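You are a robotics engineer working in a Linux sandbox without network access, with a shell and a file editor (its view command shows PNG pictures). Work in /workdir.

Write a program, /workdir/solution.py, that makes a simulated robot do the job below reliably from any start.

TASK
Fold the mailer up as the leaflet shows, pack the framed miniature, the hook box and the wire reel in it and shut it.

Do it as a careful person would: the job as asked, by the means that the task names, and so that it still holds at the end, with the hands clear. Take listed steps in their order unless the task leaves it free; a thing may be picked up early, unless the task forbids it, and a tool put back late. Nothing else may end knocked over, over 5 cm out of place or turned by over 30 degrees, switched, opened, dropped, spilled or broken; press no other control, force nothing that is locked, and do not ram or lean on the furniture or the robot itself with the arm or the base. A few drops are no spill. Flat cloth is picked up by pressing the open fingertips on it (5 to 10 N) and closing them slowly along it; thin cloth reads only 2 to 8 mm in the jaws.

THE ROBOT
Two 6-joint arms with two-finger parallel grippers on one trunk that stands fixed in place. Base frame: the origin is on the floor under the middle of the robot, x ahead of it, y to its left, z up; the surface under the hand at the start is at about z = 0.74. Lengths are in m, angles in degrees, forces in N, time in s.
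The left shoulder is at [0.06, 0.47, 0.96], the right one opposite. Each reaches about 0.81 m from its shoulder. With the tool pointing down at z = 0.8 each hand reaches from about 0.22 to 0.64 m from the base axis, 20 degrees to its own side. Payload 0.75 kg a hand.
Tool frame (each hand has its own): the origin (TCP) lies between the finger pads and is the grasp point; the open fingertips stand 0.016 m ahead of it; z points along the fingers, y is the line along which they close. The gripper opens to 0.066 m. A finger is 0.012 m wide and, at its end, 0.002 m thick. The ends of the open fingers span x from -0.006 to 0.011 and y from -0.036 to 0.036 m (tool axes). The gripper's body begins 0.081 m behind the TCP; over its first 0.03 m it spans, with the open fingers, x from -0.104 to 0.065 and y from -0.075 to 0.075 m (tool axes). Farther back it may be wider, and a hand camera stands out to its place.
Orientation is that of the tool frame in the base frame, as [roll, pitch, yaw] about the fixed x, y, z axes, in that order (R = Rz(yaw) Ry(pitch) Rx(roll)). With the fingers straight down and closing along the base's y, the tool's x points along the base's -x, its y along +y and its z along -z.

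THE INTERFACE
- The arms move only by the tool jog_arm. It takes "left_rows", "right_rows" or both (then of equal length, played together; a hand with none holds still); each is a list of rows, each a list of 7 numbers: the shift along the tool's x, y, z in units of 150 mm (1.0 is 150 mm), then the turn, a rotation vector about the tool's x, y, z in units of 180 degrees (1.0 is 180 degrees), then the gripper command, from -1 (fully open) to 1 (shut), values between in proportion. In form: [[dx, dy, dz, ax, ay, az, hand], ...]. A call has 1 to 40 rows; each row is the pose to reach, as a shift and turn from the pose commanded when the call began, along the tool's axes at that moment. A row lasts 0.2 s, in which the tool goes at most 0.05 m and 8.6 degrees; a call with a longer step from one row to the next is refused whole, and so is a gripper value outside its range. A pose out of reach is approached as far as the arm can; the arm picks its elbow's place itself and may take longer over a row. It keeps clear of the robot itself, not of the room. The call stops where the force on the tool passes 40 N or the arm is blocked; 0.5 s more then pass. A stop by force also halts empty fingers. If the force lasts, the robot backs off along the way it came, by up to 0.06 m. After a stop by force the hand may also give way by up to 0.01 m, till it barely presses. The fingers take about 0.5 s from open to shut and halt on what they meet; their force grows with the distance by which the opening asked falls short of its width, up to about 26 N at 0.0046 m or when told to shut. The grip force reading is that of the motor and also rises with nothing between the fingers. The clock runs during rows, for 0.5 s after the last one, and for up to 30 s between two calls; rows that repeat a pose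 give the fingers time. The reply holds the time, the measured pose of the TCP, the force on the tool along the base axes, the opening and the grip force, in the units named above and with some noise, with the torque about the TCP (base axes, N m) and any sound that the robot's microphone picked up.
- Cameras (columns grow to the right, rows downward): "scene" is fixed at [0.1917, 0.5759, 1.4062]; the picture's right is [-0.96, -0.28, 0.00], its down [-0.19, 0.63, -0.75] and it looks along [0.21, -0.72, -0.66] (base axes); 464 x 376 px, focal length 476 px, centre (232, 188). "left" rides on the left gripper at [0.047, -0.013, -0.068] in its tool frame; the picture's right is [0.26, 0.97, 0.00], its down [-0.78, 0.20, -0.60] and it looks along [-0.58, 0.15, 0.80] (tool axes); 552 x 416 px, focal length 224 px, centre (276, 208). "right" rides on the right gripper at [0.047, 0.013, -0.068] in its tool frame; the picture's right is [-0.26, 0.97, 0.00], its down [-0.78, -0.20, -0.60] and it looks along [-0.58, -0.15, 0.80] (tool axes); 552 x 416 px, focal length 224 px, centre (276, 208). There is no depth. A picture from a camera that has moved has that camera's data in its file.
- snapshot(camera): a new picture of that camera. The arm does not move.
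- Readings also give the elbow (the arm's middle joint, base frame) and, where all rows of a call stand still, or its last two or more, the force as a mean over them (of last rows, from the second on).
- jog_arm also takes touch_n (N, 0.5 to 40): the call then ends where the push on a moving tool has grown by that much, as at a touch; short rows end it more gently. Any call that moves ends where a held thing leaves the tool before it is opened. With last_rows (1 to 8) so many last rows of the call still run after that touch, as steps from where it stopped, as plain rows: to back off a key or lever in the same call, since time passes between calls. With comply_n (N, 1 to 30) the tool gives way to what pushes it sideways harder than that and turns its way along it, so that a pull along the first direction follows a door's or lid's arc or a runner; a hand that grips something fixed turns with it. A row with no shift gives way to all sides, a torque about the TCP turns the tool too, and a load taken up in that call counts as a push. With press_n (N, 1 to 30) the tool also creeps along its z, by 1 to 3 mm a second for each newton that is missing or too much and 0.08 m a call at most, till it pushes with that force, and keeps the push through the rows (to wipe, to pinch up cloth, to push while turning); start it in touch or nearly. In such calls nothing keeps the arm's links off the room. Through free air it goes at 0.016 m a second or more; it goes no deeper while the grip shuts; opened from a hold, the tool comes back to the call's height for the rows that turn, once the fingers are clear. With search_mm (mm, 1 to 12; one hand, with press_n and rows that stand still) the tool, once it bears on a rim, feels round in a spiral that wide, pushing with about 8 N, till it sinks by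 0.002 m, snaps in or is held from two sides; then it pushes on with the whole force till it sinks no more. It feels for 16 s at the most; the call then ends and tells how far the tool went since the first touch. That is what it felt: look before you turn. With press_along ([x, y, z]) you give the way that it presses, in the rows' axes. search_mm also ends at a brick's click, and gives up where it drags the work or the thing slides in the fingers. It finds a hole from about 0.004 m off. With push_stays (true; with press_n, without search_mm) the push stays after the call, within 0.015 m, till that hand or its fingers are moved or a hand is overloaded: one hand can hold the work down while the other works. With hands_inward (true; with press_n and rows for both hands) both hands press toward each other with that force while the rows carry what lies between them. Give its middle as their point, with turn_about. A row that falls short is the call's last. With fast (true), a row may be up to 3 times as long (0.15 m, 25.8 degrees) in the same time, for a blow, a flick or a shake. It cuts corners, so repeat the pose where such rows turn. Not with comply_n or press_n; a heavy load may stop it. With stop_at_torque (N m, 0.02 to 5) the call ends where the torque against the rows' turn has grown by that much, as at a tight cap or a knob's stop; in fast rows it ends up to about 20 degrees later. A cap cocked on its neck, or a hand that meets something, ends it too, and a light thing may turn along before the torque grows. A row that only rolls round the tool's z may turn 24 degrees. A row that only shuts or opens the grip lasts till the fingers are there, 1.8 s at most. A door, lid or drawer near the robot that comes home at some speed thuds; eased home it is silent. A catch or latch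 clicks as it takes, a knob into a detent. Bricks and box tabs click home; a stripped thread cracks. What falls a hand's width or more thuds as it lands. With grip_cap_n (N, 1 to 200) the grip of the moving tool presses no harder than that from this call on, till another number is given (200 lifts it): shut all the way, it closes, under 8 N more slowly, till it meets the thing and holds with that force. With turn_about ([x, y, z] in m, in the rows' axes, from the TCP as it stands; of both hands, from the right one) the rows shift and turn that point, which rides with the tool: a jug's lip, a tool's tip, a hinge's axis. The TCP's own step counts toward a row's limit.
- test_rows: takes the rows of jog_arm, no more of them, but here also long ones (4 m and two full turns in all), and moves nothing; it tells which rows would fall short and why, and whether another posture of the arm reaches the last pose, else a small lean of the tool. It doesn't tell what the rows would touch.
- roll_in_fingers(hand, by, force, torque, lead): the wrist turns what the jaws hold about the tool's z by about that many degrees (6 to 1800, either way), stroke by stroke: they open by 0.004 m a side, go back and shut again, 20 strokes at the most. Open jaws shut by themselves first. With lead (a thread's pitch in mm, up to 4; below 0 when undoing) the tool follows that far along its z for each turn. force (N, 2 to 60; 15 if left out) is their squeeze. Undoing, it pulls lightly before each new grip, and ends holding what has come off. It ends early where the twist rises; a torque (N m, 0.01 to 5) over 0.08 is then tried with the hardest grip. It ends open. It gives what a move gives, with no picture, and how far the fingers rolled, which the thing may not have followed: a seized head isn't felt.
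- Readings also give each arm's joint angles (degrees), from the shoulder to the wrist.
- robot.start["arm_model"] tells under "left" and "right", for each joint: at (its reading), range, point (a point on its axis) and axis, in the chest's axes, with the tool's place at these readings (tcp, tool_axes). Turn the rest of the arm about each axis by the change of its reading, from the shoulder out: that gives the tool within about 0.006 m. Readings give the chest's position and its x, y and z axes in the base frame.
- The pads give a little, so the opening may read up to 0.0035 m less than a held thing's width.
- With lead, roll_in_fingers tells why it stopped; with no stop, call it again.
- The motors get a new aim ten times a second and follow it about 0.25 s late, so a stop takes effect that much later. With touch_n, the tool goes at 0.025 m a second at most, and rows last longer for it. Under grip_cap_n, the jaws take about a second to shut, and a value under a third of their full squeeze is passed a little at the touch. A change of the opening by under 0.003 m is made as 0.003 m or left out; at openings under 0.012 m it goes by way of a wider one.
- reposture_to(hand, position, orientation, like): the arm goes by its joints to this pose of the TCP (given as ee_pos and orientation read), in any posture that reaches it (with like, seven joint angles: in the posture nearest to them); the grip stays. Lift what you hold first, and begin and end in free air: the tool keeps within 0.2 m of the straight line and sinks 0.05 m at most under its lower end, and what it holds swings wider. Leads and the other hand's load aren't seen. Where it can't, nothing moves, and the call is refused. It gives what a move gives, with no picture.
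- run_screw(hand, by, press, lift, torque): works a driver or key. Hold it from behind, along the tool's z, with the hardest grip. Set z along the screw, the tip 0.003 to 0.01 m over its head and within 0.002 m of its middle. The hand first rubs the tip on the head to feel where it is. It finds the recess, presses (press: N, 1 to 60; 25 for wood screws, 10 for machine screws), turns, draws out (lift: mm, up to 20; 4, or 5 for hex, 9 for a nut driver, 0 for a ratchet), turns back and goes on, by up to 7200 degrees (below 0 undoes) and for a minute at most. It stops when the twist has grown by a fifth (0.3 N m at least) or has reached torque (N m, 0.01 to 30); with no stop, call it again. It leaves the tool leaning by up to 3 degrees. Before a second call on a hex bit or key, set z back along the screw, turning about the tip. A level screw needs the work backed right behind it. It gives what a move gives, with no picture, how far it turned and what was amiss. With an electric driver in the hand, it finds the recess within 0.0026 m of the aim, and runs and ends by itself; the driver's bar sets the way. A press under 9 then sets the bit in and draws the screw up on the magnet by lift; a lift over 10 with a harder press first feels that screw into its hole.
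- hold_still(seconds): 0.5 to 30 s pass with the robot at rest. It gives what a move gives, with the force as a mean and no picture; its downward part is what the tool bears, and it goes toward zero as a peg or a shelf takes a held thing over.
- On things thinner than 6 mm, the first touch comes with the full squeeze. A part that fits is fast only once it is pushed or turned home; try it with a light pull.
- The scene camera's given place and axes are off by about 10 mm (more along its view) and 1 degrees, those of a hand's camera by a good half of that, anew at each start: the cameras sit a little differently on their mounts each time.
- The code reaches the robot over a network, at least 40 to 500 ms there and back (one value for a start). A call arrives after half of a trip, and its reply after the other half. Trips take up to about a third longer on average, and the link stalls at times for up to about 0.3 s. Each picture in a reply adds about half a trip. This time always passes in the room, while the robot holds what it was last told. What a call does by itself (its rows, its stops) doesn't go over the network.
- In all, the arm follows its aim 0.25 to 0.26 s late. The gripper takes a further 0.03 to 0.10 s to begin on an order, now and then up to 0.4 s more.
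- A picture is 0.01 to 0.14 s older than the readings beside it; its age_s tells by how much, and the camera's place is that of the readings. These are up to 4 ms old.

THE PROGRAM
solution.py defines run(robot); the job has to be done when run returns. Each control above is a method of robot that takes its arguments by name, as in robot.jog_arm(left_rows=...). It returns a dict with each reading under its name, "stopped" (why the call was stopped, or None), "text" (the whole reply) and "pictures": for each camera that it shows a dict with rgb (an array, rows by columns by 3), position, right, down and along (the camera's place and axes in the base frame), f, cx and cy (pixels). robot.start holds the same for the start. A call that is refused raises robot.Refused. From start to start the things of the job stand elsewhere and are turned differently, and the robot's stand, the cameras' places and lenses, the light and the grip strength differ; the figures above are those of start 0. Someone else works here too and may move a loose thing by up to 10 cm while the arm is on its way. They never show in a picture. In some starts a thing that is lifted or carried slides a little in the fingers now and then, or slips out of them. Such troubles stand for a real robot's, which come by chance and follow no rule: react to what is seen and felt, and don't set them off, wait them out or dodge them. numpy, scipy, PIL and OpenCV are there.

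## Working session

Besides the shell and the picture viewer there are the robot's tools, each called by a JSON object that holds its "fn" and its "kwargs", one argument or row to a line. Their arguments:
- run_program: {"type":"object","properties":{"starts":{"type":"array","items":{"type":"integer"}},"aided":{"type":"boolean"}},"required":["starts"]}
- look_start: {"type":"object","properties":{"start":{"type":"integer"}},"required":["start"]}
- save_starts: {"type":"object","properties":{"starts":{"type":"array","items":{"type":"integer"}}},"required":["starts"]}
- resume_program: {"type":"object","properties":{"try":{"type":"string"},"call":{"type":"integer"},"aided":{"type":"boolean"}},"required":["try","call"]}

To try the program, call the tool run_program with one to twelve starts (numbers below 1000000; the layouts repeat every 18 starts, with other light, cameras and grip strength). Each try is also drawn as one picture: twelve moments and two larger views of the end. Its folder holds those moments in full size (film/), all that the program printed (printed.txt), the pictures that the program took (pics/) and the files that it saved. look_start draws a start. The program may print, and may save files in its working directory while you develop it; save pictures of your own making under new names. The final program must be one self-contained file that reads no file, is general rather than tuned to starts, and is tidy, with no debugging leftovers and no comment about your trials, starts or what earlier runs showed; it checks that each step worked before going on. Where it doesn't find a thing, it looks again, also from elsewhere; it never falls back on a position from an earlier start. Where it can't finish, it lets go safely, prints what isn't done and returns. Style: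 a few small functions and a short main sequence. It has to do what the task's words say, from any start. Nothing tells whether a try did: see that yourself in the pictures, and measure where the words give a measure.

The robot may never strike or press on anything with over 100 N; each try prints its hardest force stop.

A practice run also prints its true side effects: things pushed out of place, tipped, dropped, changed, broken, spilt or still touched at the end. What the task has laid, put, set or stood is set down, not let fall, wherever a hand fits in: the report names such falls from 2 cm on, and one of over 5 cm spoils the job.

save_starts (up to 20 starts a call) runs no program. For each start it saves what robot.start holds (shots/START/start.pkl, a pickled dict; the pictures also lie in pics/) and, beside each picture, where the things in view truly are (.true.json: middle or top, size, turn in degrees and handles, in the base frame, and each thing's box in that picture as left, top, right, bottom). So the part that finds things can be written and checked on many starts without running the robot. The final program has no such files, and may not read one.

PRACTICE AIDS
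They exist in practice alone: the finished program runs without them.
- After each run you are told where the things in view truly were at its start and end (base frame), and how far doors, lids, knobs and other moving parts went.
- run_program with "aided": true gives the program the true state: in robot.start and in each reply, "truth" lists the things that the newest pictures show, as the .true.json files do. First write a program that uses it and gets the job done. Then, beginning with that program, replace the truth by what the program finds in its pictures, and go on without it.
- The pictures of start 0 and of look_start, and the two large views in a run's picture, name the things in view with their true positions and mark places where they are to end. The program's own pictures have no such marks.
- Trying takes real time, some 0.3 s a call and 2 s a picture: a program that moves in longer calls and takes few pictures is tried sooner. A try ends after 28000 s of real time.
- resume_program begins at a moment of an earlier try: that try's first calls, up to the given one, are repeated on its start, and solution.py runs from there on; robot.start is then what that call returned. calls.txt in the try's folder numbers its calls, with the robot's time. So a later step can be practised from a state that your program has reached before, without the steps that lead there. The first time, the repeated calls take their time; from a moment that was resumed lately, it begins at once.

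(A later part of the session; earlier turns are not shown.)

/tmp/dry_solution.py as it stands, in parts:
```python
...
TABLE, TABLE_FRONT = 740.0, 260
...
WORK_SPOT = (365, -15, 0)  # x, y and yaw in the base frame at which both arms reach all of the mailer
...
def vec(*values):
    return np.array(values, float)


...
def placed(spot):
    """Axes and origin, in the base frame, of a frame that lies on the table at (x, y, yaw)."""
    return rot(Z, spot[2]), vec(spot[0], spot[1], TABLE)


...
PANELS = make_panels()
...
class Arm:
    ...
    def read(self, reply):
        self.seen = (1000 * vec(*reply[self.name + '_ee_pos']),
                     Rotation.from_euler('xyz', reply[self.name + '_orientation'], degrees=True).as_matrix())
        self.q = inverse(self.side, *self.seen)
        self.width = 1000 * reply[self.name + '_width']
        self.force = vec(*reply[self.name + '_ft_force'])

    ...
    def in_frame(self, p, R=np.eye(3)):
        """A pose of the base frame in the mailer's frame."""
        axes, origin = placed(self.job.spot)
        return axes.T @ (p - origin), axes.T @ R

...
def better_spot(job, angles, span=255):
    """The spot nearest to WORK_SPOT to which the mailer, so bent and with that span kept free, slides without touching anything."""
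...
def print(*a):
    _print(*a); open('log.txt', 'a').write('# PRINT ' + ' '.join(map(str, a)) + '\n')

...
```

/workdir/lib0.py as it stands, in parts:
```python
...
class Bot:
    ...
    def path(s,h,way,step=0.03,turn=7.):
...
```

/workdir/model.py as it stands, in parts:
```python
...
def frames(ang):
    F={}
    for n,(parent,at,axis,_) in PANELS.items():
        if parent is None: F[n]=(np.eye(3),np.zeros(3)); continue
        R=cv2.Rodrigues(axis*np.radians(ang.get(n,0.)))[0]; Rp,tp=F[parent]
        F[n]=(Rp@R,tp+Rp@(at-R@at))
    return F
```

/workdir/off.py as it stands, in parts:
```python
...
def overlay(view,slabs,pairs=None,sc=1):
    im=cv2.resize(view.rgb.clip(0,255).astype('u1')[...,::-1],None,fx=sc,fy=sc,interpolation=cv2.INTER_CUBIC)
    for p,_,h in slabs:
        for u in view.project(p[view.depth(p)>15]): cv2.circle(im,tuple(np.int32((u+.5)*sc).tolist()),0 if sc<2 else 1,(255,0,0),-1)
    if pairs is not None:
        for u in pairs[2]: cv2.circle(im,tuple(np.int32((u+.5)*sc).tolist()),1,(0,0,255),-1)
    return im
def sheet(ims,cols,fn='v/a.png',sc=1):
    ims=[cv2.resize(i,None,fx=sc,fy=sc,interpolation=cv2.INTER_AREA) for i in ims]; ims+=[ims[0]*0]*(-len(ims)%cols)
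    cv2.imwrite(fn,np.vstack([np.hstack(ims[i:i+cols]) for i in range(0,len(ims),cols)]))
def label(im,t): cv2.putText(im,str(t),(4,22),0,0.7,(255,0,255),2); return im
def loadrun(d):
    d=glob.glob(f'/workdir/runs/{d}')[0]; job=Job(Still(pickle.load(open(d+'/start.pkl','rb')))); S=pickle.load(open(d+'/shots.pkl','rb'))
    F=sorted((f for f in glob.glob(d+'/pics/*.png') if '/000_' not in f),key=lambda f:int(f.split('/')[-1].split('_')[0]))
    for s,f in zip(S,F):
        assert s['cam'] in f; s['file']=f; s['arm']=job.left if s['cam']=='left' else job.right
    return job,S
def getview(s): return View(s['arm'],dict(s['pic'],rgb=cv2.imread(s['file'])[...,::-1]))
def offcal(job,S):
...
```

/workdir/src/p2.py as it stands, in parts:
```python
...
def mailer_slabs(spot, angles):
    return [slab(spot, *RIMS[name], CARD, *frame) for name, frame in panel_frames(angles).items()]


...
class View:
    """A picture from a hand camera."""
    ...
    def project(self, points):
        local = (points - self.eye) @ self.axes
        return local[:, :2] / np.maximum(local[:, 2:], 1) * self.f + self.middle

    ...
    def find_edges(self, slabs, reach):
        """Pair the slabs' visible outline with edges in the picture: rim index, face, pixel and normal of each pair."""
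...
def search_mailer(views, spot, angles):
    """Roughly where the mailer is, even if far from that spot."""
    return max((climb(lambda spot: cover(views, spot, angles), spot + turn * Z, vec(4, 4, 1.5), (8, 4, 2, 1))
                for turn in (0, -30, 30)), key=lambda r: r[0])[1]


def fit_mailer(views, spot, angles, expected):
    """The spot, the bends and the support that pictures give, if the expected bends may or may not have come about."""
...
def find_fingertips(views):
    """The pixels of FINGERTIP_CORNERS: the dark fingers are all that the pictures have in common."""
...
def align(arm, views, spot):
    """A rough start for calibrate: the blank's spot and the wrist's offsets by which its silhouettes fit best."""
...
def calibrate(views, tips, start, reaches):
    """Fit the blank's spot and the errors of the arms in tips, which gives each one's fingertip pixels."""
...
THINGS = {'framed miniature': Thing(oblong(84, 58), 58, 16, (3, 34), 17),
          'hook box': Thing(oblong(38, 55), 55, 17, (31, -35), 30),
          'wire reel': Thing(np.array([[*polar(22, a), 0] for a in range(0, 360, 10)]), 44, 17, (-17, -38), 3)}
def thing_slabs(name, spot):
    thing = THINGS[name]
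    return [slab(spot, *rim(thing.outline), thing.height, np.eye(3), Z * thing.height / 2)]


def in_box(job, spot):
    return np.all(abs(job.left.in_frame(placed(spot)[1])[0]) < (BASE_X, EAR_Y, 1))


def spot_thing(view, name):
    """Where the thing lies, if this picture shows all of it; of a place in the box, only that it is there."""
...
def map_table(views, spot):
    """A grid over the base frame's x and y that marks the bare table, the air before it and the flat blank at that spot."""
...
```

```bash
cd /workdir && cat off.py; cat v/maps.py v/plan.py v/ev_looks.py v/ev_l2.py v/ev_things2.py v/sv.py
```

```text
"""offline helpers"""
import glob,json,pickle,sys,time
for f in ('p1','p2','p3','p4'): exec(compile(open(f'/workdir/src/{f}.py').read(),f,'exec'))
np.set_printoptions(precision=1,suppress=True,linewidth=170)
class Still:
    Refused=KeyError
    def __init__(s,start): s.start=start
    def reposture_to(s,**k): raise KeyError
def shot(n):
    st=pickle.load(open(f'/workdir/shots/{n}/start.pkl','rb')); T={}
    for f in glob.glob(f'/workdir/shots/{n}/pics/*.true.json'):
        for t in json.load(open(f))['things']: T[t['name']]=t
    return Job(Still(st)),T
def tspot(t,add=0): return vec(t['centre'][0]*1000,t['centre'][1]*1000,t['yaw']+add)
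def overlay(view,slabs,pairs=None,sc=1):
    im=cv2.resize(view.rgb.clip(0,255).astype('u1')[...,::-1],None,fx=sc,fy=sc,interpolation=cv2.INTER_CUBIC)
    for p,_,h in slabs:
        for u in view.project(p[view.depth(p)>15]): cv2.circle(im,tuple(np.int32((u+.5)*sc).tolist()),0 if sc<2 else 1,(255,0,0),-1)
    if pairs is not None:
        for u in pairs[2]: cv2.circle(im,tuple(np.int32((u+.5)*sc).tolist()),1,(0,0,255),-1)
    return im
def sheet(ims,cols,fn='v/a.png',sc=1):
    ims=[cv2.resize(i,None,fx=sc,fy=sc,interpolation=cv2.INTER_AREA) for i in ims]; ims+=[ims[0]*0]*(-len(ims)%cols)
    cv2.imwrite(fn,np.vstack([np.hstack(ims[i:i+cols]) for i in range(0,len(ims),cols)]))
def label(im,t): cv2.putText(im,str(t),(4,22),0,0.7,(255,0,255),2); return im
def loadrun(d):
    d=glob.glob(f'/workdir/runs/{d}')[0]; job=Job(Still(pickle.load(open(d+'/start.pkl','rb')))); S=pickle.load(open(d+'/shots.pkl','rb'))
    F=sorted((f for f in glob.glob(d+'/pics/*.png') if '/000_' not in f),key=lambda f:int(f.split('/')[-1].split('_')[0]))
    for s,f in zip(S,F):
        assert s['cam'] in f; s['file']=f; s['arm']=job.left if s['cam']=='left' else job.right
    return job,S
def getview(s): return View(s['arm'],dict(s['pic'],rgb=cv2.imread(s['file'])[...,::-1]))
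def offcal(job,S):
    tips={}; own=[]; ALL=[]
    for arm in job.arms:
        V=[getview(s) for s in S if s['arm'] is arm and 'overview' not in s['who']][:14]; ALL+=V
        tips[arm]=find_fingertips(V)
        own.append(calibrate(V,{arm:tips[arm]},np.r_[search_mailer(V[5],S[0]['belief'][0],{})[1],0*ARM_SPREAD],(30,30,20,12,8,5,3))[0])
    x,k=calibrate(ALL,tips,np.r_[(own[0][:3]+own[1][:3])/2,own[0][3:],own[1][3:]],(8,5,3,3)); job.spot=x[:3]
    return ALL
exec(open('/workdir/off.py').read())
ims=[]
for run in sys.argv[1:]:
    st=pickle.loads(pickle.load(open(f'/workdir/runs/{run}/stage1.pkl','rb'))[2]); T=st['table']
    im=cv2.resize(cv2.cvtColor(T*200,cv2.COLOR_GRAY2BGR),None,fx=2,fy=2,interpolation=0)
    for spot,c in ((st['spot'],(0,0,255)),(WORK_SPOT,(0,160,0))):
        for p,_,_ in mailer_slabs(spot,{}): cv2.polylines(im,[np.int32((p[:,:2]-MAP_CORNER)/CELL*2)[:,::-1].copy()],True,c,1)
    for n,s in st['things'].items(): cv2.polylines(im,[np.int32((thing_slabs(n,s)[0][0][:,:2]-MAP_CORNER)/CELL*2)[:,::-1].copy()],True,(255,0,0),1)
    ims.append(label(im[::-1,::-1].copy(),run)); print(run,st['things'])
sheet(ims,2)
exec(open('/workdir/off.py').read())
import itertools
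for n in range(18):
    job,T=shot(n); job.spot=vec(*WORK_SPOT); job.things={k:tspot(T[k],90*(k=='hook box')) for k in THINGS if k in T}
    if n==15: job.spot=vec(365,-45,0)
    free=np.ones((200,350),'u1'); lf=[t for k,t in T.items() if 'leaflet' in k]
    if lf:
        c=tspot(lf[0]); A,o=placed(c); sz=np.array(lf[0]['size'])*1000
        cv2.fillConvexPoly(free,np.int32(((oblong(sz[0],sz[1])@A.T+o)[:,:2]-MAP_CORNER)/CELL)[:,::-1],0)
    job.table=free; room=room_map(free); o=[]
    for name in job.things:
        arm=job.left if job.things[name][1]>0 else job.right
        turns=(job.things[name][2]-job.spot[2])%180+np.arange(-360,181,20 if name=='wire reel' else 180)
        m={t:ease(arm,carry_path(arm,name,t),room) for t in turns}; t=max(turns,key=lambda t:min(m[t],10)-abs(t)/100)
        o.append(f'{name[0]}{job.things[name].round().astype(int).tolist()} t{t:.0f} m{m[t]:.0f}'+(' XXX' if m[t]<=2 else ''))
    print(n,*o,sep='  ')
print(lf[0] if lf else None)
exec(open('/workdir/lk.py').read().split("if __name__")[0])
OUT=[]
for run in sys.argv[2:]:
    job,S=load(run)
    for s in S:
        if 'look' not in s['who'] or 'mailer' not in s['spots']: continue
        v=getview(s); job.spot=s['belief'][0]; eye=job.left.in_frame(v.eye)[0]; t=time.time()
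        spot,ang,sup=fit_mailer(v,s['belief'][0],s['belief'][1],s['expected'])[:3]
        sl=mailer_slabs(spot,ang); m=v.silhouette(sl,2); vo=v.card_votes(); near=cv2.dilate(m,np.ones((15,15)))
        a=((vo<-.3)&(m>0)).sum(); b=((vo>.5)&(m==0)&(near>0)).sum(); c=((abs(vo)>.3)&(m>0)).sum()+1
        OUT.append(dict(run=run,n=s['n'],err=spot-believed(job,s['spots']['mailer']),sup=sup,a=a/c,b=b/c,c=c,eye=eye,t=time.time()-t,exp={tiny(k):(round(ang[k]),round(s['angles'].get(k,0))) for k in s['expected']}))
pickle.dump(OUT,open(sys.argv[1],'wb'))
import pickle,numpy as np
np.set_printoptions(precision=1,suppress=True)
O=pickle.load(open('v/l1.pkl','rb'))+pickle.load(open('v/l2.pkl','rb'))
P=[o for o in O if o['eye'][2]>225]
good=[o for o in P if np.linalg.norm(o['err'][:2])<3 and abs(o['err'][2])<1.5]
print(len(O),len(P),len(good),'t',np.mean([o['t'] for o in O]))
for k in 'sup','a','b','c': print(k,np.percentile([o[k]*(100 if k in 'ab' else 1) for o in good],(0,1,5,25,50,75,95,99,100)))
for o in P:
    if not any(o is g for g in good) or o['a']+o['b']>.13 or o['sup']<70: print(o['run'][-3:],o['n'],o['err'],o['sup'],'%.0f %.0f'%(o['a']*100,o['b']*100),o['c'],int(o['eye'][2]),o['exp'] or '')
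import pickle,numpy as np
np.set_printoptions(precision=1,suppress=True)
O=pickle.load(open('/workdir/v/things.pkl','rb'))
for name in ('framed miniature','hook box','wire reel'):
    o=[x for x in O if x[3]==name and not x[5]]; vis=[x for x in o if x[4]]; got=[x for x in o if x[7] is not None]
    print(name,len(vis),'visible; missed',[(x[0][3:],x[1],round(x[6],2)) for x in vis if x[7] is None][:14])
    E=np.array([(np.linalg.norm(x[7][:2]),abs(x[7][2])) for x in got]); print('  n',len(got),'err pct50/90',np.percentile(E,(50,90),0).T.ravel(),'match',np.percentile([x[6]*100 for x in got],(1,10,50)))
    print('  bad',[(x[0][3:],x[1],int(x[6]*100),x[7].round().astype(int).tolist()) for x in got if np.linalg.norm(x[7][:2])>9 or abs(x[7][2])>10][:12])
    print('  hover',[x[7].round().astype(int).tolist() for x in got if x[2].endswith('hover/snap') and x[8]<220][:14])
exec(open('/workdir/off.py').read())
for run in sys.argv[1:]:
    job,S=loadrun(run); S=[s for s in S if 'survey' in s['who'] or 'overview' in s['who']]
    C=[s for s in S if 'overview' not in s['who']]; true=S[0]['spots']['mailer'][:3]
    spot=search_mailer([View(arm, job.robot.start['pictures'][arm.name]) for arm in job.arms],vec(*WORK_SPOT),{}); o=[run[-3:],'start',spot-true]
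    for k in (0,14):
        t=time.time(); arm=C[k]['arm']; V=[getview(s) for s in C[k:k+14]]; tips={arm:find_fingertips(V)}
        a=align(arm,V[::2],spot)
        x,sup=calibrate(V,tips,a,(20,12,8,5,3)); spot=x[:3]
        o+=['|',a[:3]-true,a[6:9],x[:3]-true,x[6:9],int(sup/14),int(time.time()-t)]
    print(*o)
```

```bash
cd /workdir && nproc && cat lk.py th.py | head -70 && python3 - <<'E'
s=open('/workdir/off.py').read()
i=s.index('def offcal')
s=s[:i]+'''def offcal(job,S):
    """the survey, again, from a run's pictures"""
    S=[s for s in S if 'survey' in s['who'] or 'overview' in s['who']]; C=[s for s in S if 'overview' not in s['who']]
    job.spot=search_mailer([View(arm, job.robot.start['pictures'][arm.name]) for arm in job.arms],vec(*WORK_SPOT),{})
    O=[s for s in S if 'overview' in s['who']]
    views=[getview(s) for s in O if s['arm'] is job.right][:4]+[getview(s) for s in O if s['arm'] is job.left][:4]; tips={}; fits=[]
    for arm in job.arms:
        own=[getview(s) for s in C if s['arm'] is arm][:14]; tips[arm]=find_fingertips(own)
        x,sup=calibrate(own,{arm:tips[arm]},align(arm,own[::2],job.spot),(20,12,8,5,3)); job.spot=x[:3]; fits.append(x); views+=own
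    x=calibrate(views,tips,np.r_[(fits[0][:3]+fits[1][:3])/2,fits[0][3:],fits[1][3:]],(8,5,3,3))[0]; job.spot=x[:3]
    job.table=map_table(views,job.spot); job.frames=S[0]['spots']['mailer'].copy(),job.spot.copy()
    for name in THINGS:
        spots=[spot for spot in (spot_thing(view,name) for view in views) if spot is not None]
        if spots: job.things[name]=min(spots,key=lambda spot:np.linalg.norm((spots-spot)[:,:2],axis=1).sum())
    return x,views
def believed(job, spot):
    (A, a), (B, b) = placed(job.frames[0]), placed(job.frames[1])
    return vec(*(B @ A.T @ (placed(spot)[1] - a) + b)[:2], spot[2] + job.frames[1][2] - job.frames[0][2])
def tiny(n): return n if ' ' not in n else n[0].upper() + {'outer wall': 'o', 'wall top': 't', 'inner wall': 'i', 'front ear': 'fe', 'back ear': 'be', 'wing': 'w'}[n.split(' ', 1)[1]]
def load(run,fresh=False):
    job,S=loadrun(run); f=f'/workdir/v/cal_{run}.pkl'
    import os
    if fresh or not os.path.exists(f):
        x,_=offcal(job,S); pickle.dump((x,job.table,job.things,job.frames),open(f,'wb'))
    x,job.table,job.things,job.frames=pickle.load(open(f,'rb')); job.spot=x[:3]
    for arm,own in zip(job.arms,x[3:].reshape(2,-1)): arm.calibrate(own)
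    return job,S
'''
open('/workdir/off.py','w').write(s)
E
cat > v/e1.py <<'E'
exec(open('/workdir/off.py').read())
run=sys.argv[1]; job,S=load(run,True); o=[run]
T=S[0]['spots']
for s in S:
    if 'survey' in s['who'] or 'overview' in s['who'] and s['n']<130: T=s['spots']
for n in THINGS:
    if n in job.things and n in T:
        e=job.things[n]-believed(job,T[n]); e[2]=(e[2]+90*(n=='hook box')+90)%180-90; o.append(f'{n[0]}{e.round()}')
    else: o.append(n[0]+' MISSING')
o.append(f'| {job.spot} -> {better_spot(job,{"back":34,"left back ear":90,"right back ear":90})}')
job.spot=better_spot(job,{"back":34,"left back ear":90,"right back ear":90})
box={'back':89,'front':89}|{f'{s} {k}':v for s in ('left','right') for k,v in (('outer wall',90),('wall top',80),('inner wall',99),('front ear',90),('back ear',90))}
o.append(f'-> {better_spot(job,box,165)}')
print(*o)
E
export OMP_NUM_THREADS=1 OPENBLAS_NUM_THREADS=1; for s in 0 2 4 9 14 15 16 17; do python3 v/e1.py 058_start$s & done; wait
```

```text
2
"""lk.py RUN n1 n2 ..: redo the looks at these call numbers offline and draw them"""
exec(open('/workdir/off.py').read())
def load(run):
    job,S=loadrun(run); import os
    d=glob.glob(f'/workdir/runs/{run}')[0]; f=sorted(glob.glob(d+'/stage*.pkl'))[0]; st=pickle.loads(pickle.load(open(f,'rb'))[2])
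    for h in 'left','right': getattr(job,h).__dict__.update(st[h]|dict(job=job))
    job.frames=st.get('frames'); job.table=st['table']; return job,S
def believed(job,spot):
    (A,a),(B,b)=placed(job.frames[0]),placed(job.frames[1]); return vec(*(B@A.T@(placed(spot)[1]-a)+b)[:2],spot[2]+job.frames[1][2]-job.frames[0][2])
def tiny(n): return n if ' ' not in n else n[0].upper()+{'outer wall':'o','wall top':'t','inner wall':'i','front ear':'fe','back ear':'be','wing':'w'}[n.split(' ',1)[1]]
if __name__=='__main__':
    job,S=load(sys.argv[1]); ims=[]
    for s in S:
        if str(s['n']) in sys.argv[2:]:
            v=getview(s); spot,ang,sup=fit_mailer(v,s['belief'][0],s['belief'][1],s['expected'])
            print(s['n'],spot-believed(job,s['spots']['mailer']),sup,*[f"{tiny(n)} {ang[n]:.0f}/{s['angles'].get(n,0):.0f}" for n in PANELS if abs(ang[n]-s['angles'].get(n,0))>3 or n in s['expected']])
            sl=mailer_slabs(spot,ang); ims.append(label(overlay(v,sl,v.find_edges(sl,3),1.25),s['n']))
    sheet(ims,2)
"""th.py RUN name n1 n2..: redo spot_thing offline"""
exec(open('/workdir/lk.py').read().split("if __name__")[0])
if __name__=='__main__':
    job,S=load(sys.argv[1]); ims=[]
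    for s in S:
        if str(s['n']) in sys.argv[2:]:
            v=getview(s); job.spot=s['belief'][0]; name=min(THINGS,key=lambda n:np.linalg.norm(s['spots'][n][:2]-v.eye[:2]) if n in s['spots'] else 1e9)
            t=s['spots'][name]; true=believed(job,t[:3])+(0,0,90*(name=='hook box')); sp=spot_thing(v,name); print(s['n'],name,sp,true)
            sl=thing_slabs(name,true if sp is None else sp); ims.append(label(overlay(v,sl,None,1.25),s['n']))
    sheet(ims,2)
058_start14 f[ 2. -2.  0.] h[-3. -1. -1.] w[ -2.  -2. -13.] | [ 411.7 -101.4  -39.6] -> [365. -15.   0.] -> [365. -15.   0.]
058_start4 f[ 3. -1. -1.] h[-2. -1. -1.] w[ -2.  -1. -18.] | [ 356.6 -112.6   19.7] -> [365. -15.   0.] -> [365. -15.   0.]
058_start16 f[ 0.  1. -0.] h[-1. -0.  0.] w[ 1. -1. 23.] | [ 341.4 -101.     9.5] -> [365. -15.   0.] -> [365. -15.   0.]
058_start0 f[0. 1. 2.] h[ 2.  0. -1.] w[  1.   0. -72.] | [343.2 -90.   -1.4] -> [365. -15.   0.] -> [365. -15.   0.]
058_start15 f[ 0.  4. -2.] h[2. 1. 1.] w[  0.   1. -67.] | [ 329.3 -147.     3. ] -> [365. -60.   0.] -> [365. -15.   0.]
058_start2 f[ 0. -1.  1.] h[ 0. -0. -1.] w[ -0.  -0. -65.] | [343.4  -5.4   4.4] -> [365. -15.   0.] -> [365. -15.   0.]
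058_start17 f[-4.  4.  1.] h[2. 3. 1.] w[ 1.  4. 83.] | [ 348.6 -122.8    0.4] -> [365. -15.   0.] -> [365. -15.   0.]
058_start9 f[ 2.  0. -0.] h[-1. -1. -2.] w[ -3.  -1. -58.] | [319.6 -88.2   2.8] -> [364.6 -46.2   2.8] -> [365. -15.   0.]
```

```bash
cd /workdir && cat > v/e2.py <<'E'
exec(open('/workdir/off.py').read())
OUT=[];TH=[]
for run in sys.argv[2:]:
    job,S=load(run); last=None
    for s in S:
        if 'mailer' not in s['spots']: continue
        if 'look' in s['who'] or 'more_views' in s['who']:
            v=getview(s); job.spot=s['belief'][0]; eye=job.left.in_frame(v.eye)[0]; t=time.time()
            if eye[2]<225 or abs(eye[1])<150: continue
            spot,ang,sup=fit_mailer([v],s['belief'][0],s['belief'][1],s['expected'])[:3]
            OUT.append(dict(run=run,n=s['n'],err=spot-believed(job,s['spots']['mailer']),sup=sup,eye=eye,t=time.time()-t,exp={tiny(k):(round(ang[k]),round(s['angles'].get(k,0))) for k in PANELS if k in s['expected'] or abs(ang[k]-s['angles'].get(k,0))>12}))
        elif s['n']>200:
            v=getview(s); job.spot=s['belief'][0]
            for name in THINGS:
                sp=spot_thing(v,name); t=s['spots'].get(name)
                if t is None: continue
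                true=believed(job,t[:3])+(0,0,90*(name=='hook box')); e=None if sp is None else sp-true
                if e is not None: e[2]=(e[2]+90)%180-90 if name!='wire reel' else 0
                u=v.project(np.array([[*true[:2],TABLE+8]]))[0]; vis=name in s['seen'] and 40<u[0]<512 and 40<u[1]<376 and np.linalg.norm(v.eye-[*true[:2],TABLE])<420
                TH.append((run,s['n'],s['who'],name,vis,in_box(job,true),e))
pickle.dump((OUT,TH),open(sys.argv[1],'wb'))
E
cat > v/e3.py <<'E'
import pickle,numpy as np
np.set_printoptions(precision=1,suppress=True)
A,B=pickle.load(open('v/l1.pkl','rb')),pickle.load(open('v/l2.pkl','rb')); O=A[0]+B[0]; TH=A[1]+B[1]
good=[o for o in O if np.linalg.norm(o['err'][:2])<3 and abs(o['err'][2])<1.5]
print(len(O),len(good),'t',np.mean([o['t'] for o in O]),np.percentile([o['sup'] for o in good],(0,1,5,25,50,75,100)))
for o in O:
    bad={k:v for k,v in o['exp'].items() if abs(v[0]-v[1])>9}
    if not any(o is g for g in good) or o['sup']<110 or bad: print(o['run'][9:],o['n'],o['err'],o['sup'],bad or '')
for name in ('framed miniature','hook box','wire reel'):
    o=[x for x in TH if x[3]==name]; print(name,'missed',[(x[0][9:],x[1],x[2][-10:-5],'box'*int(x[5])) for x in o if x[4] and x[6] is None])
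    print('  bad',[(x[0][9:],x[1],x[6].round().tolist(),'box'*int(x[5])) for x in o if x[6] is not None and (np.linalg.norm(x[6][:2])>(30 if x[5] else 8) or abs(x[6][2])>8 and not x[5])])
    print('  hover',[x[6].round().astype(int).tolist() for x in o if x[6] is not None and 'hover/snap' in x[2] and not x[5]])
E
export OMP_NUM_THREADS=1 OPENBLAS_NUM_THREADS=1; time (python3 v/e2.py v/l1.pkl 058_start{0,2,4,14} & python3 v/e2.py v/l2.pkl 058_start{9,15,16,17}; wait); python3 v/e3.py | cut -c1-700
```

```text
427 399 t 0.16187347740423483 [ 89.  103.9 131.  158.  182.  219.  253. ]
0 352 [ 0.2 -0.2  0.4] 248 {'front': (95, 84)}
0 618 [-0.3 -0.2  0.5] 205 {'Rw': (94, 5)}
0 652 [ 1.  -0.8 -0.1] 188 {'Rw': (22, 6)}
2 272 [-0.9 -0.5  0.6] 98 
2 378 [-0.4 -0.8 -0.1] 219 {'front': (95, 84)}
2 436 [ 0.6 -0.6 -0.6] 182 {'Lt': (80, 66), 'Li': (99, 114)}
2 492 [ -2.3 -18.6   0.6] 56 {'back': (83, 47), 'Lo': (91, 51), 'Lt': (80, 44), 'Li': (99, 67), 'Ro': (90, 52), 'Rt': (80, 42), 'Ri': (99, 64)}
2 499 [ 3.2 16.7  0.9] 51 {'back': (81, 47), 'Lo': (67, 51), 'Lt': (78, 44), 'Li': (113, 67), 'Ro': (89, 48), 'Rt': (80, 45), 'Ri': (99, 59), 'Rbe': (90, 78)}
2 511 [ -0.4 -18.7   0.9] 56 {'back': (82, 47), 'Lo': (67, 51), 'Lt': (76, 44), 'Li': (115, 67), 'Ro': (89, 48), 'Rt': (80, 45), 'Ri': (99, 59), 'Rbe': (90, 78)}
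2 526 [ -1.1 -28.5   0.9] 61 {'back': (81, 46), 'Lo': (67, 51), 'Lt': (77, 44), 'Li': (115, 67), 'Ro': (89, 52), 'Rt': (80, 41), 'Ri': (99, 67)}
4 470 [-2.1 -2.9 -0.7] 76 {'front': (75, 32)}
4 473 [-0.2 -4.  -1.5] 47 {'front': (69, 32)}
4 476 [-3.2 -2.  -0.7] 80 {'front': (70, 32)}
4 498 [-1.7  2.9 -0.4] 67 {'front': (76, 32)}
4 500 [-2.   3.  -0.3] 69 {'front': (76, 32)}
4 505 [-23.8  -2.4  -1.2] 28 {'front': (76, 32)}
4 508 [-33.3  -5.    0. ] 42 {'front': (75, 32)}
4 511 [-17.   -2.5  -0.3] 38 {'front': (76, 32)}
4 520 [-6.7 -0.2  1.4] 98 {'front': (76, 32)}
4 525 [-6.  -0.3 -2.4] 71 {'front': (76, 32)}
4 539 [ 0.4 -1.2 -0.6] 172 {'front': (76, 32)}
4 543 [-0.5 -0.4 -0.9] 164 {'front': (76, 32)}
4 548 [-0.4 -1.1 -0.5] 136 {'front': (76, 32)}
4 561 [-1.5 -0.8 -0.5] 112 {'front': (76, 32), 'Ri': (13, 1)}
4 565 [-0.3 -0.9 -0.7] 161 {'front': (76, 32), 'Ri': (16, 1)}
4 570 [-17.6  11.6  -6.3] 38 {'front': (76, 32), 'Ri': (16, 1)}
4 583 [-18.6   7.8  -2.9] 44 {'front': (77, 32), 'Li': (40, 21), 'Ri': (15, 1)}
4 587 [-6.1  0.1  1.9] 90 {'front': (77, 32), 'Ri': (13, 1)}
4 602 [-20.6   1.4   5.4] 48 {'front': (77, 32), 'Ri': (13, 1)}
4 617 [ 0.4 -0.4 -0. ] 174 {'front': (77, 32), 'Ri': (13, 1)}
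14 126 [-33.2 -14.7  56.3] 10 
14 129 [ 4.3 -4.1 62.8] 25 
14 160 [ 2.3  0.1 -0.3] 90 
14 180 [ 2.8  0.8 -0.6] 89 
14 200 [ 3.3  0.7 -0.3] 82 {'Rbe': (12, 25)}
14 203 [ 1.  -0.1  0. ] 168 {'Rbe': (12, 25)}
14 238 [ 0.8  0.1 -0.2] 94 
14 375 [ 0.3 -0.1 -0.6] 176 {'Rfe': (0, 90)}
14 384 [-0.2 -0.1 -0.6] 181 {'Rfe': (0, 90)}
14 448 [-3.6 -0.5 -1. ] 117 {'Lo': (52, 89), 'Lt': (33, 47), 'Li': (61, 43)}
14 485 [-0.6 -0.4 -0.6] 218 {'Lt': (80, 70), 'Li': (99, 110)}
14 541 [-0.5  0.4 -0.6] 142 {'Ri': (39, 67)}
14 553 [-0.2 -0.8 -0.7] 237 {'Ri': (42, 67)}
14 602 [-0.3  0.1 -0.6] 195 {'Rt': (68, 44), 'Ri': (39, 66)}
14 614 [ 0.1 -1.1 -0.9] 173 {'Rt': (68, 44), 'Ri': (39, 66)}
9 376 [-0.2  0.2 -0.8] 149 {'Lo': (51, 90)}
9 564 [-4.5  1.4 -1.2] 147 
15 271 [-1.2 -0.7  0.8] 104 
15 414 [ 0.8 -0.1 -0.1] 157 {'Rfe': (0, 90)}
15 463 [ 0.9  0.4 -0.1] 181 {'front': (94, 83)}
15 487 [-0.   0.9  0.5] 171 {'Lo': (51, 90), 'Lt': (28, 46), 'Li': (33, 19)}
15 525 [ 0.7 -0.8  0.4] 147 {'Ro': (52, 90)}
15 655 [ 9.6 -2.7  2.4] 79 {'Rw': (94, 6)}
15 659 [11.4 -3.5  1. ] 97 {'Rw': (94, 6)}
15 664 [ 0.3 -0.8  0.3] 176 {'Rw': (94, 6)}
15 675 [ 1.7 -0.5  1.3] 114 {'lid': (-22, 6), 'Lw': (94, 6), 'Rw': (94, 3)}
15 679 [ 0.4 -0.2  0.9] 120 {'lid': (-23, 6), 'Lw': (94, 6), 'Rw': (94, 3)}
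15 684 [2.2 0.2 0.1] 144 {'lid': (-23, 3), 'tuck': (56, 43), 'Lw': (94, 6), 'Rw': (94, 3)}
15 693 [ 2.7 -0.7 -0.2] 145 {'Lw': (94, -28), 'Rw': (94, -1)}
15 695 [ 2.5 -0.7 -0.2] 138 {'Lw': (94, -28), 'Rw': (94, -1)}
15 707 [ 3.2 -0.5  0.1] 129 {'Lw': (94, -28), 'Rw': (94, -1)}
15 719 [ 2.8 -0.4  0.2] 133 {'Lw': (94, -28), 'Rw': (94, -1)}
15 731 [ 2.7 -0.4  0.3] 145 {'lid': (45, 35), 'Lw': (94, -28), 'Rw': (94, -1)}
15 740 [ 1.1 -0.5  0.3] 220 {'lid': (43, 29), 'Lw': (94, -28), 'Rw': (94, -1)}
15 745 [ 3.1 -0.3  0.6] 138 {'lid': (43, 29), 'Lw': (94, -28), 'Rw': (94, -1)}
15 757 [ 3.2 -0.   0.7] 162 {'lid': (47, 35), 'tuck': (82, 69), 'Lw': (94, -28), 'Rw': (94, -1)}
15 769 [1.8 0.1 0.8] 171 {'lid': (47, 36), 'tuck': (79, 69), 'Lw': (94, -28), 'Rw': (94, -1)}
15 781 [2.  0.1 0.7] 152 {'lid': (51, 36), 'Lw': (94, -30), 'Rw': (94, -1)}
15 790 [ 0.9  0.3 -0.4] 211 {'back': (78, 90), 'lid': (48, 30), 'Lw': (94, -29), 'Rw': (94, -1)}
15 795 [ 1.3  0.1 -0.1] 118 {'back': (77, 90), 'lid': (47, 30), 'Lw': (94, -29), 'Rw': (94, -1)}
15 807 [ 1.4 -0.3  0.8] 182 {'lid': (51, 36), 'Lw': (94, -29), 'Rw': (94, -1)}
15 818 [0.5 0.8 0.4] 199 {'lid': (50, 34), 'Lw': (94, -29), 'Rw': (94, -2)}
15 829 [0.4 0.9 0.5] 217 {'lid': (50, 34), 'Lw': (94, -29), 'Rw': (94, -2)}
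16 283 [-0.1 -0.6 -0.6] 198 {'Ri': (21, 10)}
16 357 [-0.4  0.7 -0.4] 233 {'front': (95, 85)}
17 354 [-0.8  0.5  0. ] 238 {'front': (95, 84)}
17 378 [-2.3  1.4 -0.3] 135 {'Lo': (54, 92), 'Li': (38, 14), 'Lfe': (92, 113), 'Lbe': (92, 128)}
framed miniature missed [('0', 445, 'hover', ''), ('0', 460, 'hover', ''), ('0', 475, 'hover', ''), ('0', 505, 'hover', ''), ('0', 569, 'hover', 'box'), ('4', 295, 'rview', ''), ('4', 298, 'rview', ''), ('14', 836, 'hover', ''), ('14', 963, 'hover', ''), ('14', 1064, 'hover', ''), ('9', 515, 'hover', 'box'), ('15', 561, 'hover', ''), ('16', 491, 'hover', ''), ('16', 519, 'hover', ''), ('16', 523, 'thing', ''), ('17', 447, 'thing', ''), ('17', 453, 'rview', ''), ('17', 510, 'thing', ''), ('17', 516, 'rview', ''), ('17', 573, 'thing', ''), ('17', 579, 'rview', '')]
  bad [('9', 448, [-7.0, -184.0, 8.0], ''), ('17', 459, [-7.0, 5.0, 0.0], ''), ('17', 522, [-6.0, 6.0, 0.0], ''), ('17', 585, [-7.0, 6.0, 2.0], '')]
  hover [[-3, 2, 1], [-7, -184, 8], [-1, 0, 0], [0, 0, 0], [0, 0, 0], [1, -1, -1], [0, -1, -1], [1, -1, -1], [1, -2, -1], [1, -1, -1], [2, 0, 0], [0, -1, -1], [1, 0, -1], [0, -1, -2], [1, 0, 1], [0, -1, -1], [2, 0, -1], [0, -1, -2], [1, 0, 1], [0, 0, -1], [2, 0, 0], [0, 0, 0], [1, 0, 0], [0, -1, -1]]
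hook box missed [('0', 569, 'hover', 'box'), ('9', 515, 'hover', 'box'), ('15', 605, 'hover', 'box'), ('17', 479, 'rview', ''), ('17', 543, 'rview', ''), ('17', 606, 'rview', '')]
  bad []
  hover [[2, 2, 0], [3, 2, 0], [2, 3, 0], [-3, -1, 0], [-3, 0, 0], [-2, 2, 1], [1, 1, 0]]
wire reel missed [('4', 313, 'urvey', ''), ('9', 494, 'hover', '')]
  bad []
  hover [[1, 3, 0], [3, 3, 0], [-1, 3, 0], [-3, 0, 0], [-3, 2, 0], [0, 2, 0], [0, 1, 0]]
real	0m48.948s
user	1m35.771s
sys	0m0.644s
```

```bash
cd /workdir && cat > v/e4.py <<'E'
exec(open('/workdir/off.py').read())
ims=[]
for a in sys.argv[2:]:
    r,n=a.split(':'); job,S=load(r if '_' in r else '058_start'+r); s=[s for s in S if s['n']==int(n)][0]; v=getview(s); job.spot=s['belief'][0]
    if sys.argv[1]=='look':
        spot,ang,sup=fit_mailer([v],s['belief'][0],s['belief'][1],s['expected']); sl=mailer_slabs(spot,ang); ims.append(label(overlay(v,sl,v.find_edges(sl,3),1),a)); print(a,s['expected'],sup)
        continue
    name=[n for n in THINGS if n[0]==sys.argv[1]][0]; sp=spot_thing(v,name); im=overlay(v,thing_slabs(name,sp) if sp is not None else [])
    c=v.colours; m=np.zeros_like(im); m[c['table']]=(0,120,0); m[c['card']]=(0,90,160); m[c[name]]=(255,255,255)
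    ims+=[label(im,a),m]
sheet(ims,4 if sys.argv[1]!='look' else 3,sc=.62 if sys.argv[1]!='look' else .85)
E
python3 v/e4.py f 0:445 0:505 9:448 15:561 16:491 14:836 17:447 17:453
```

```text
(no output)
```

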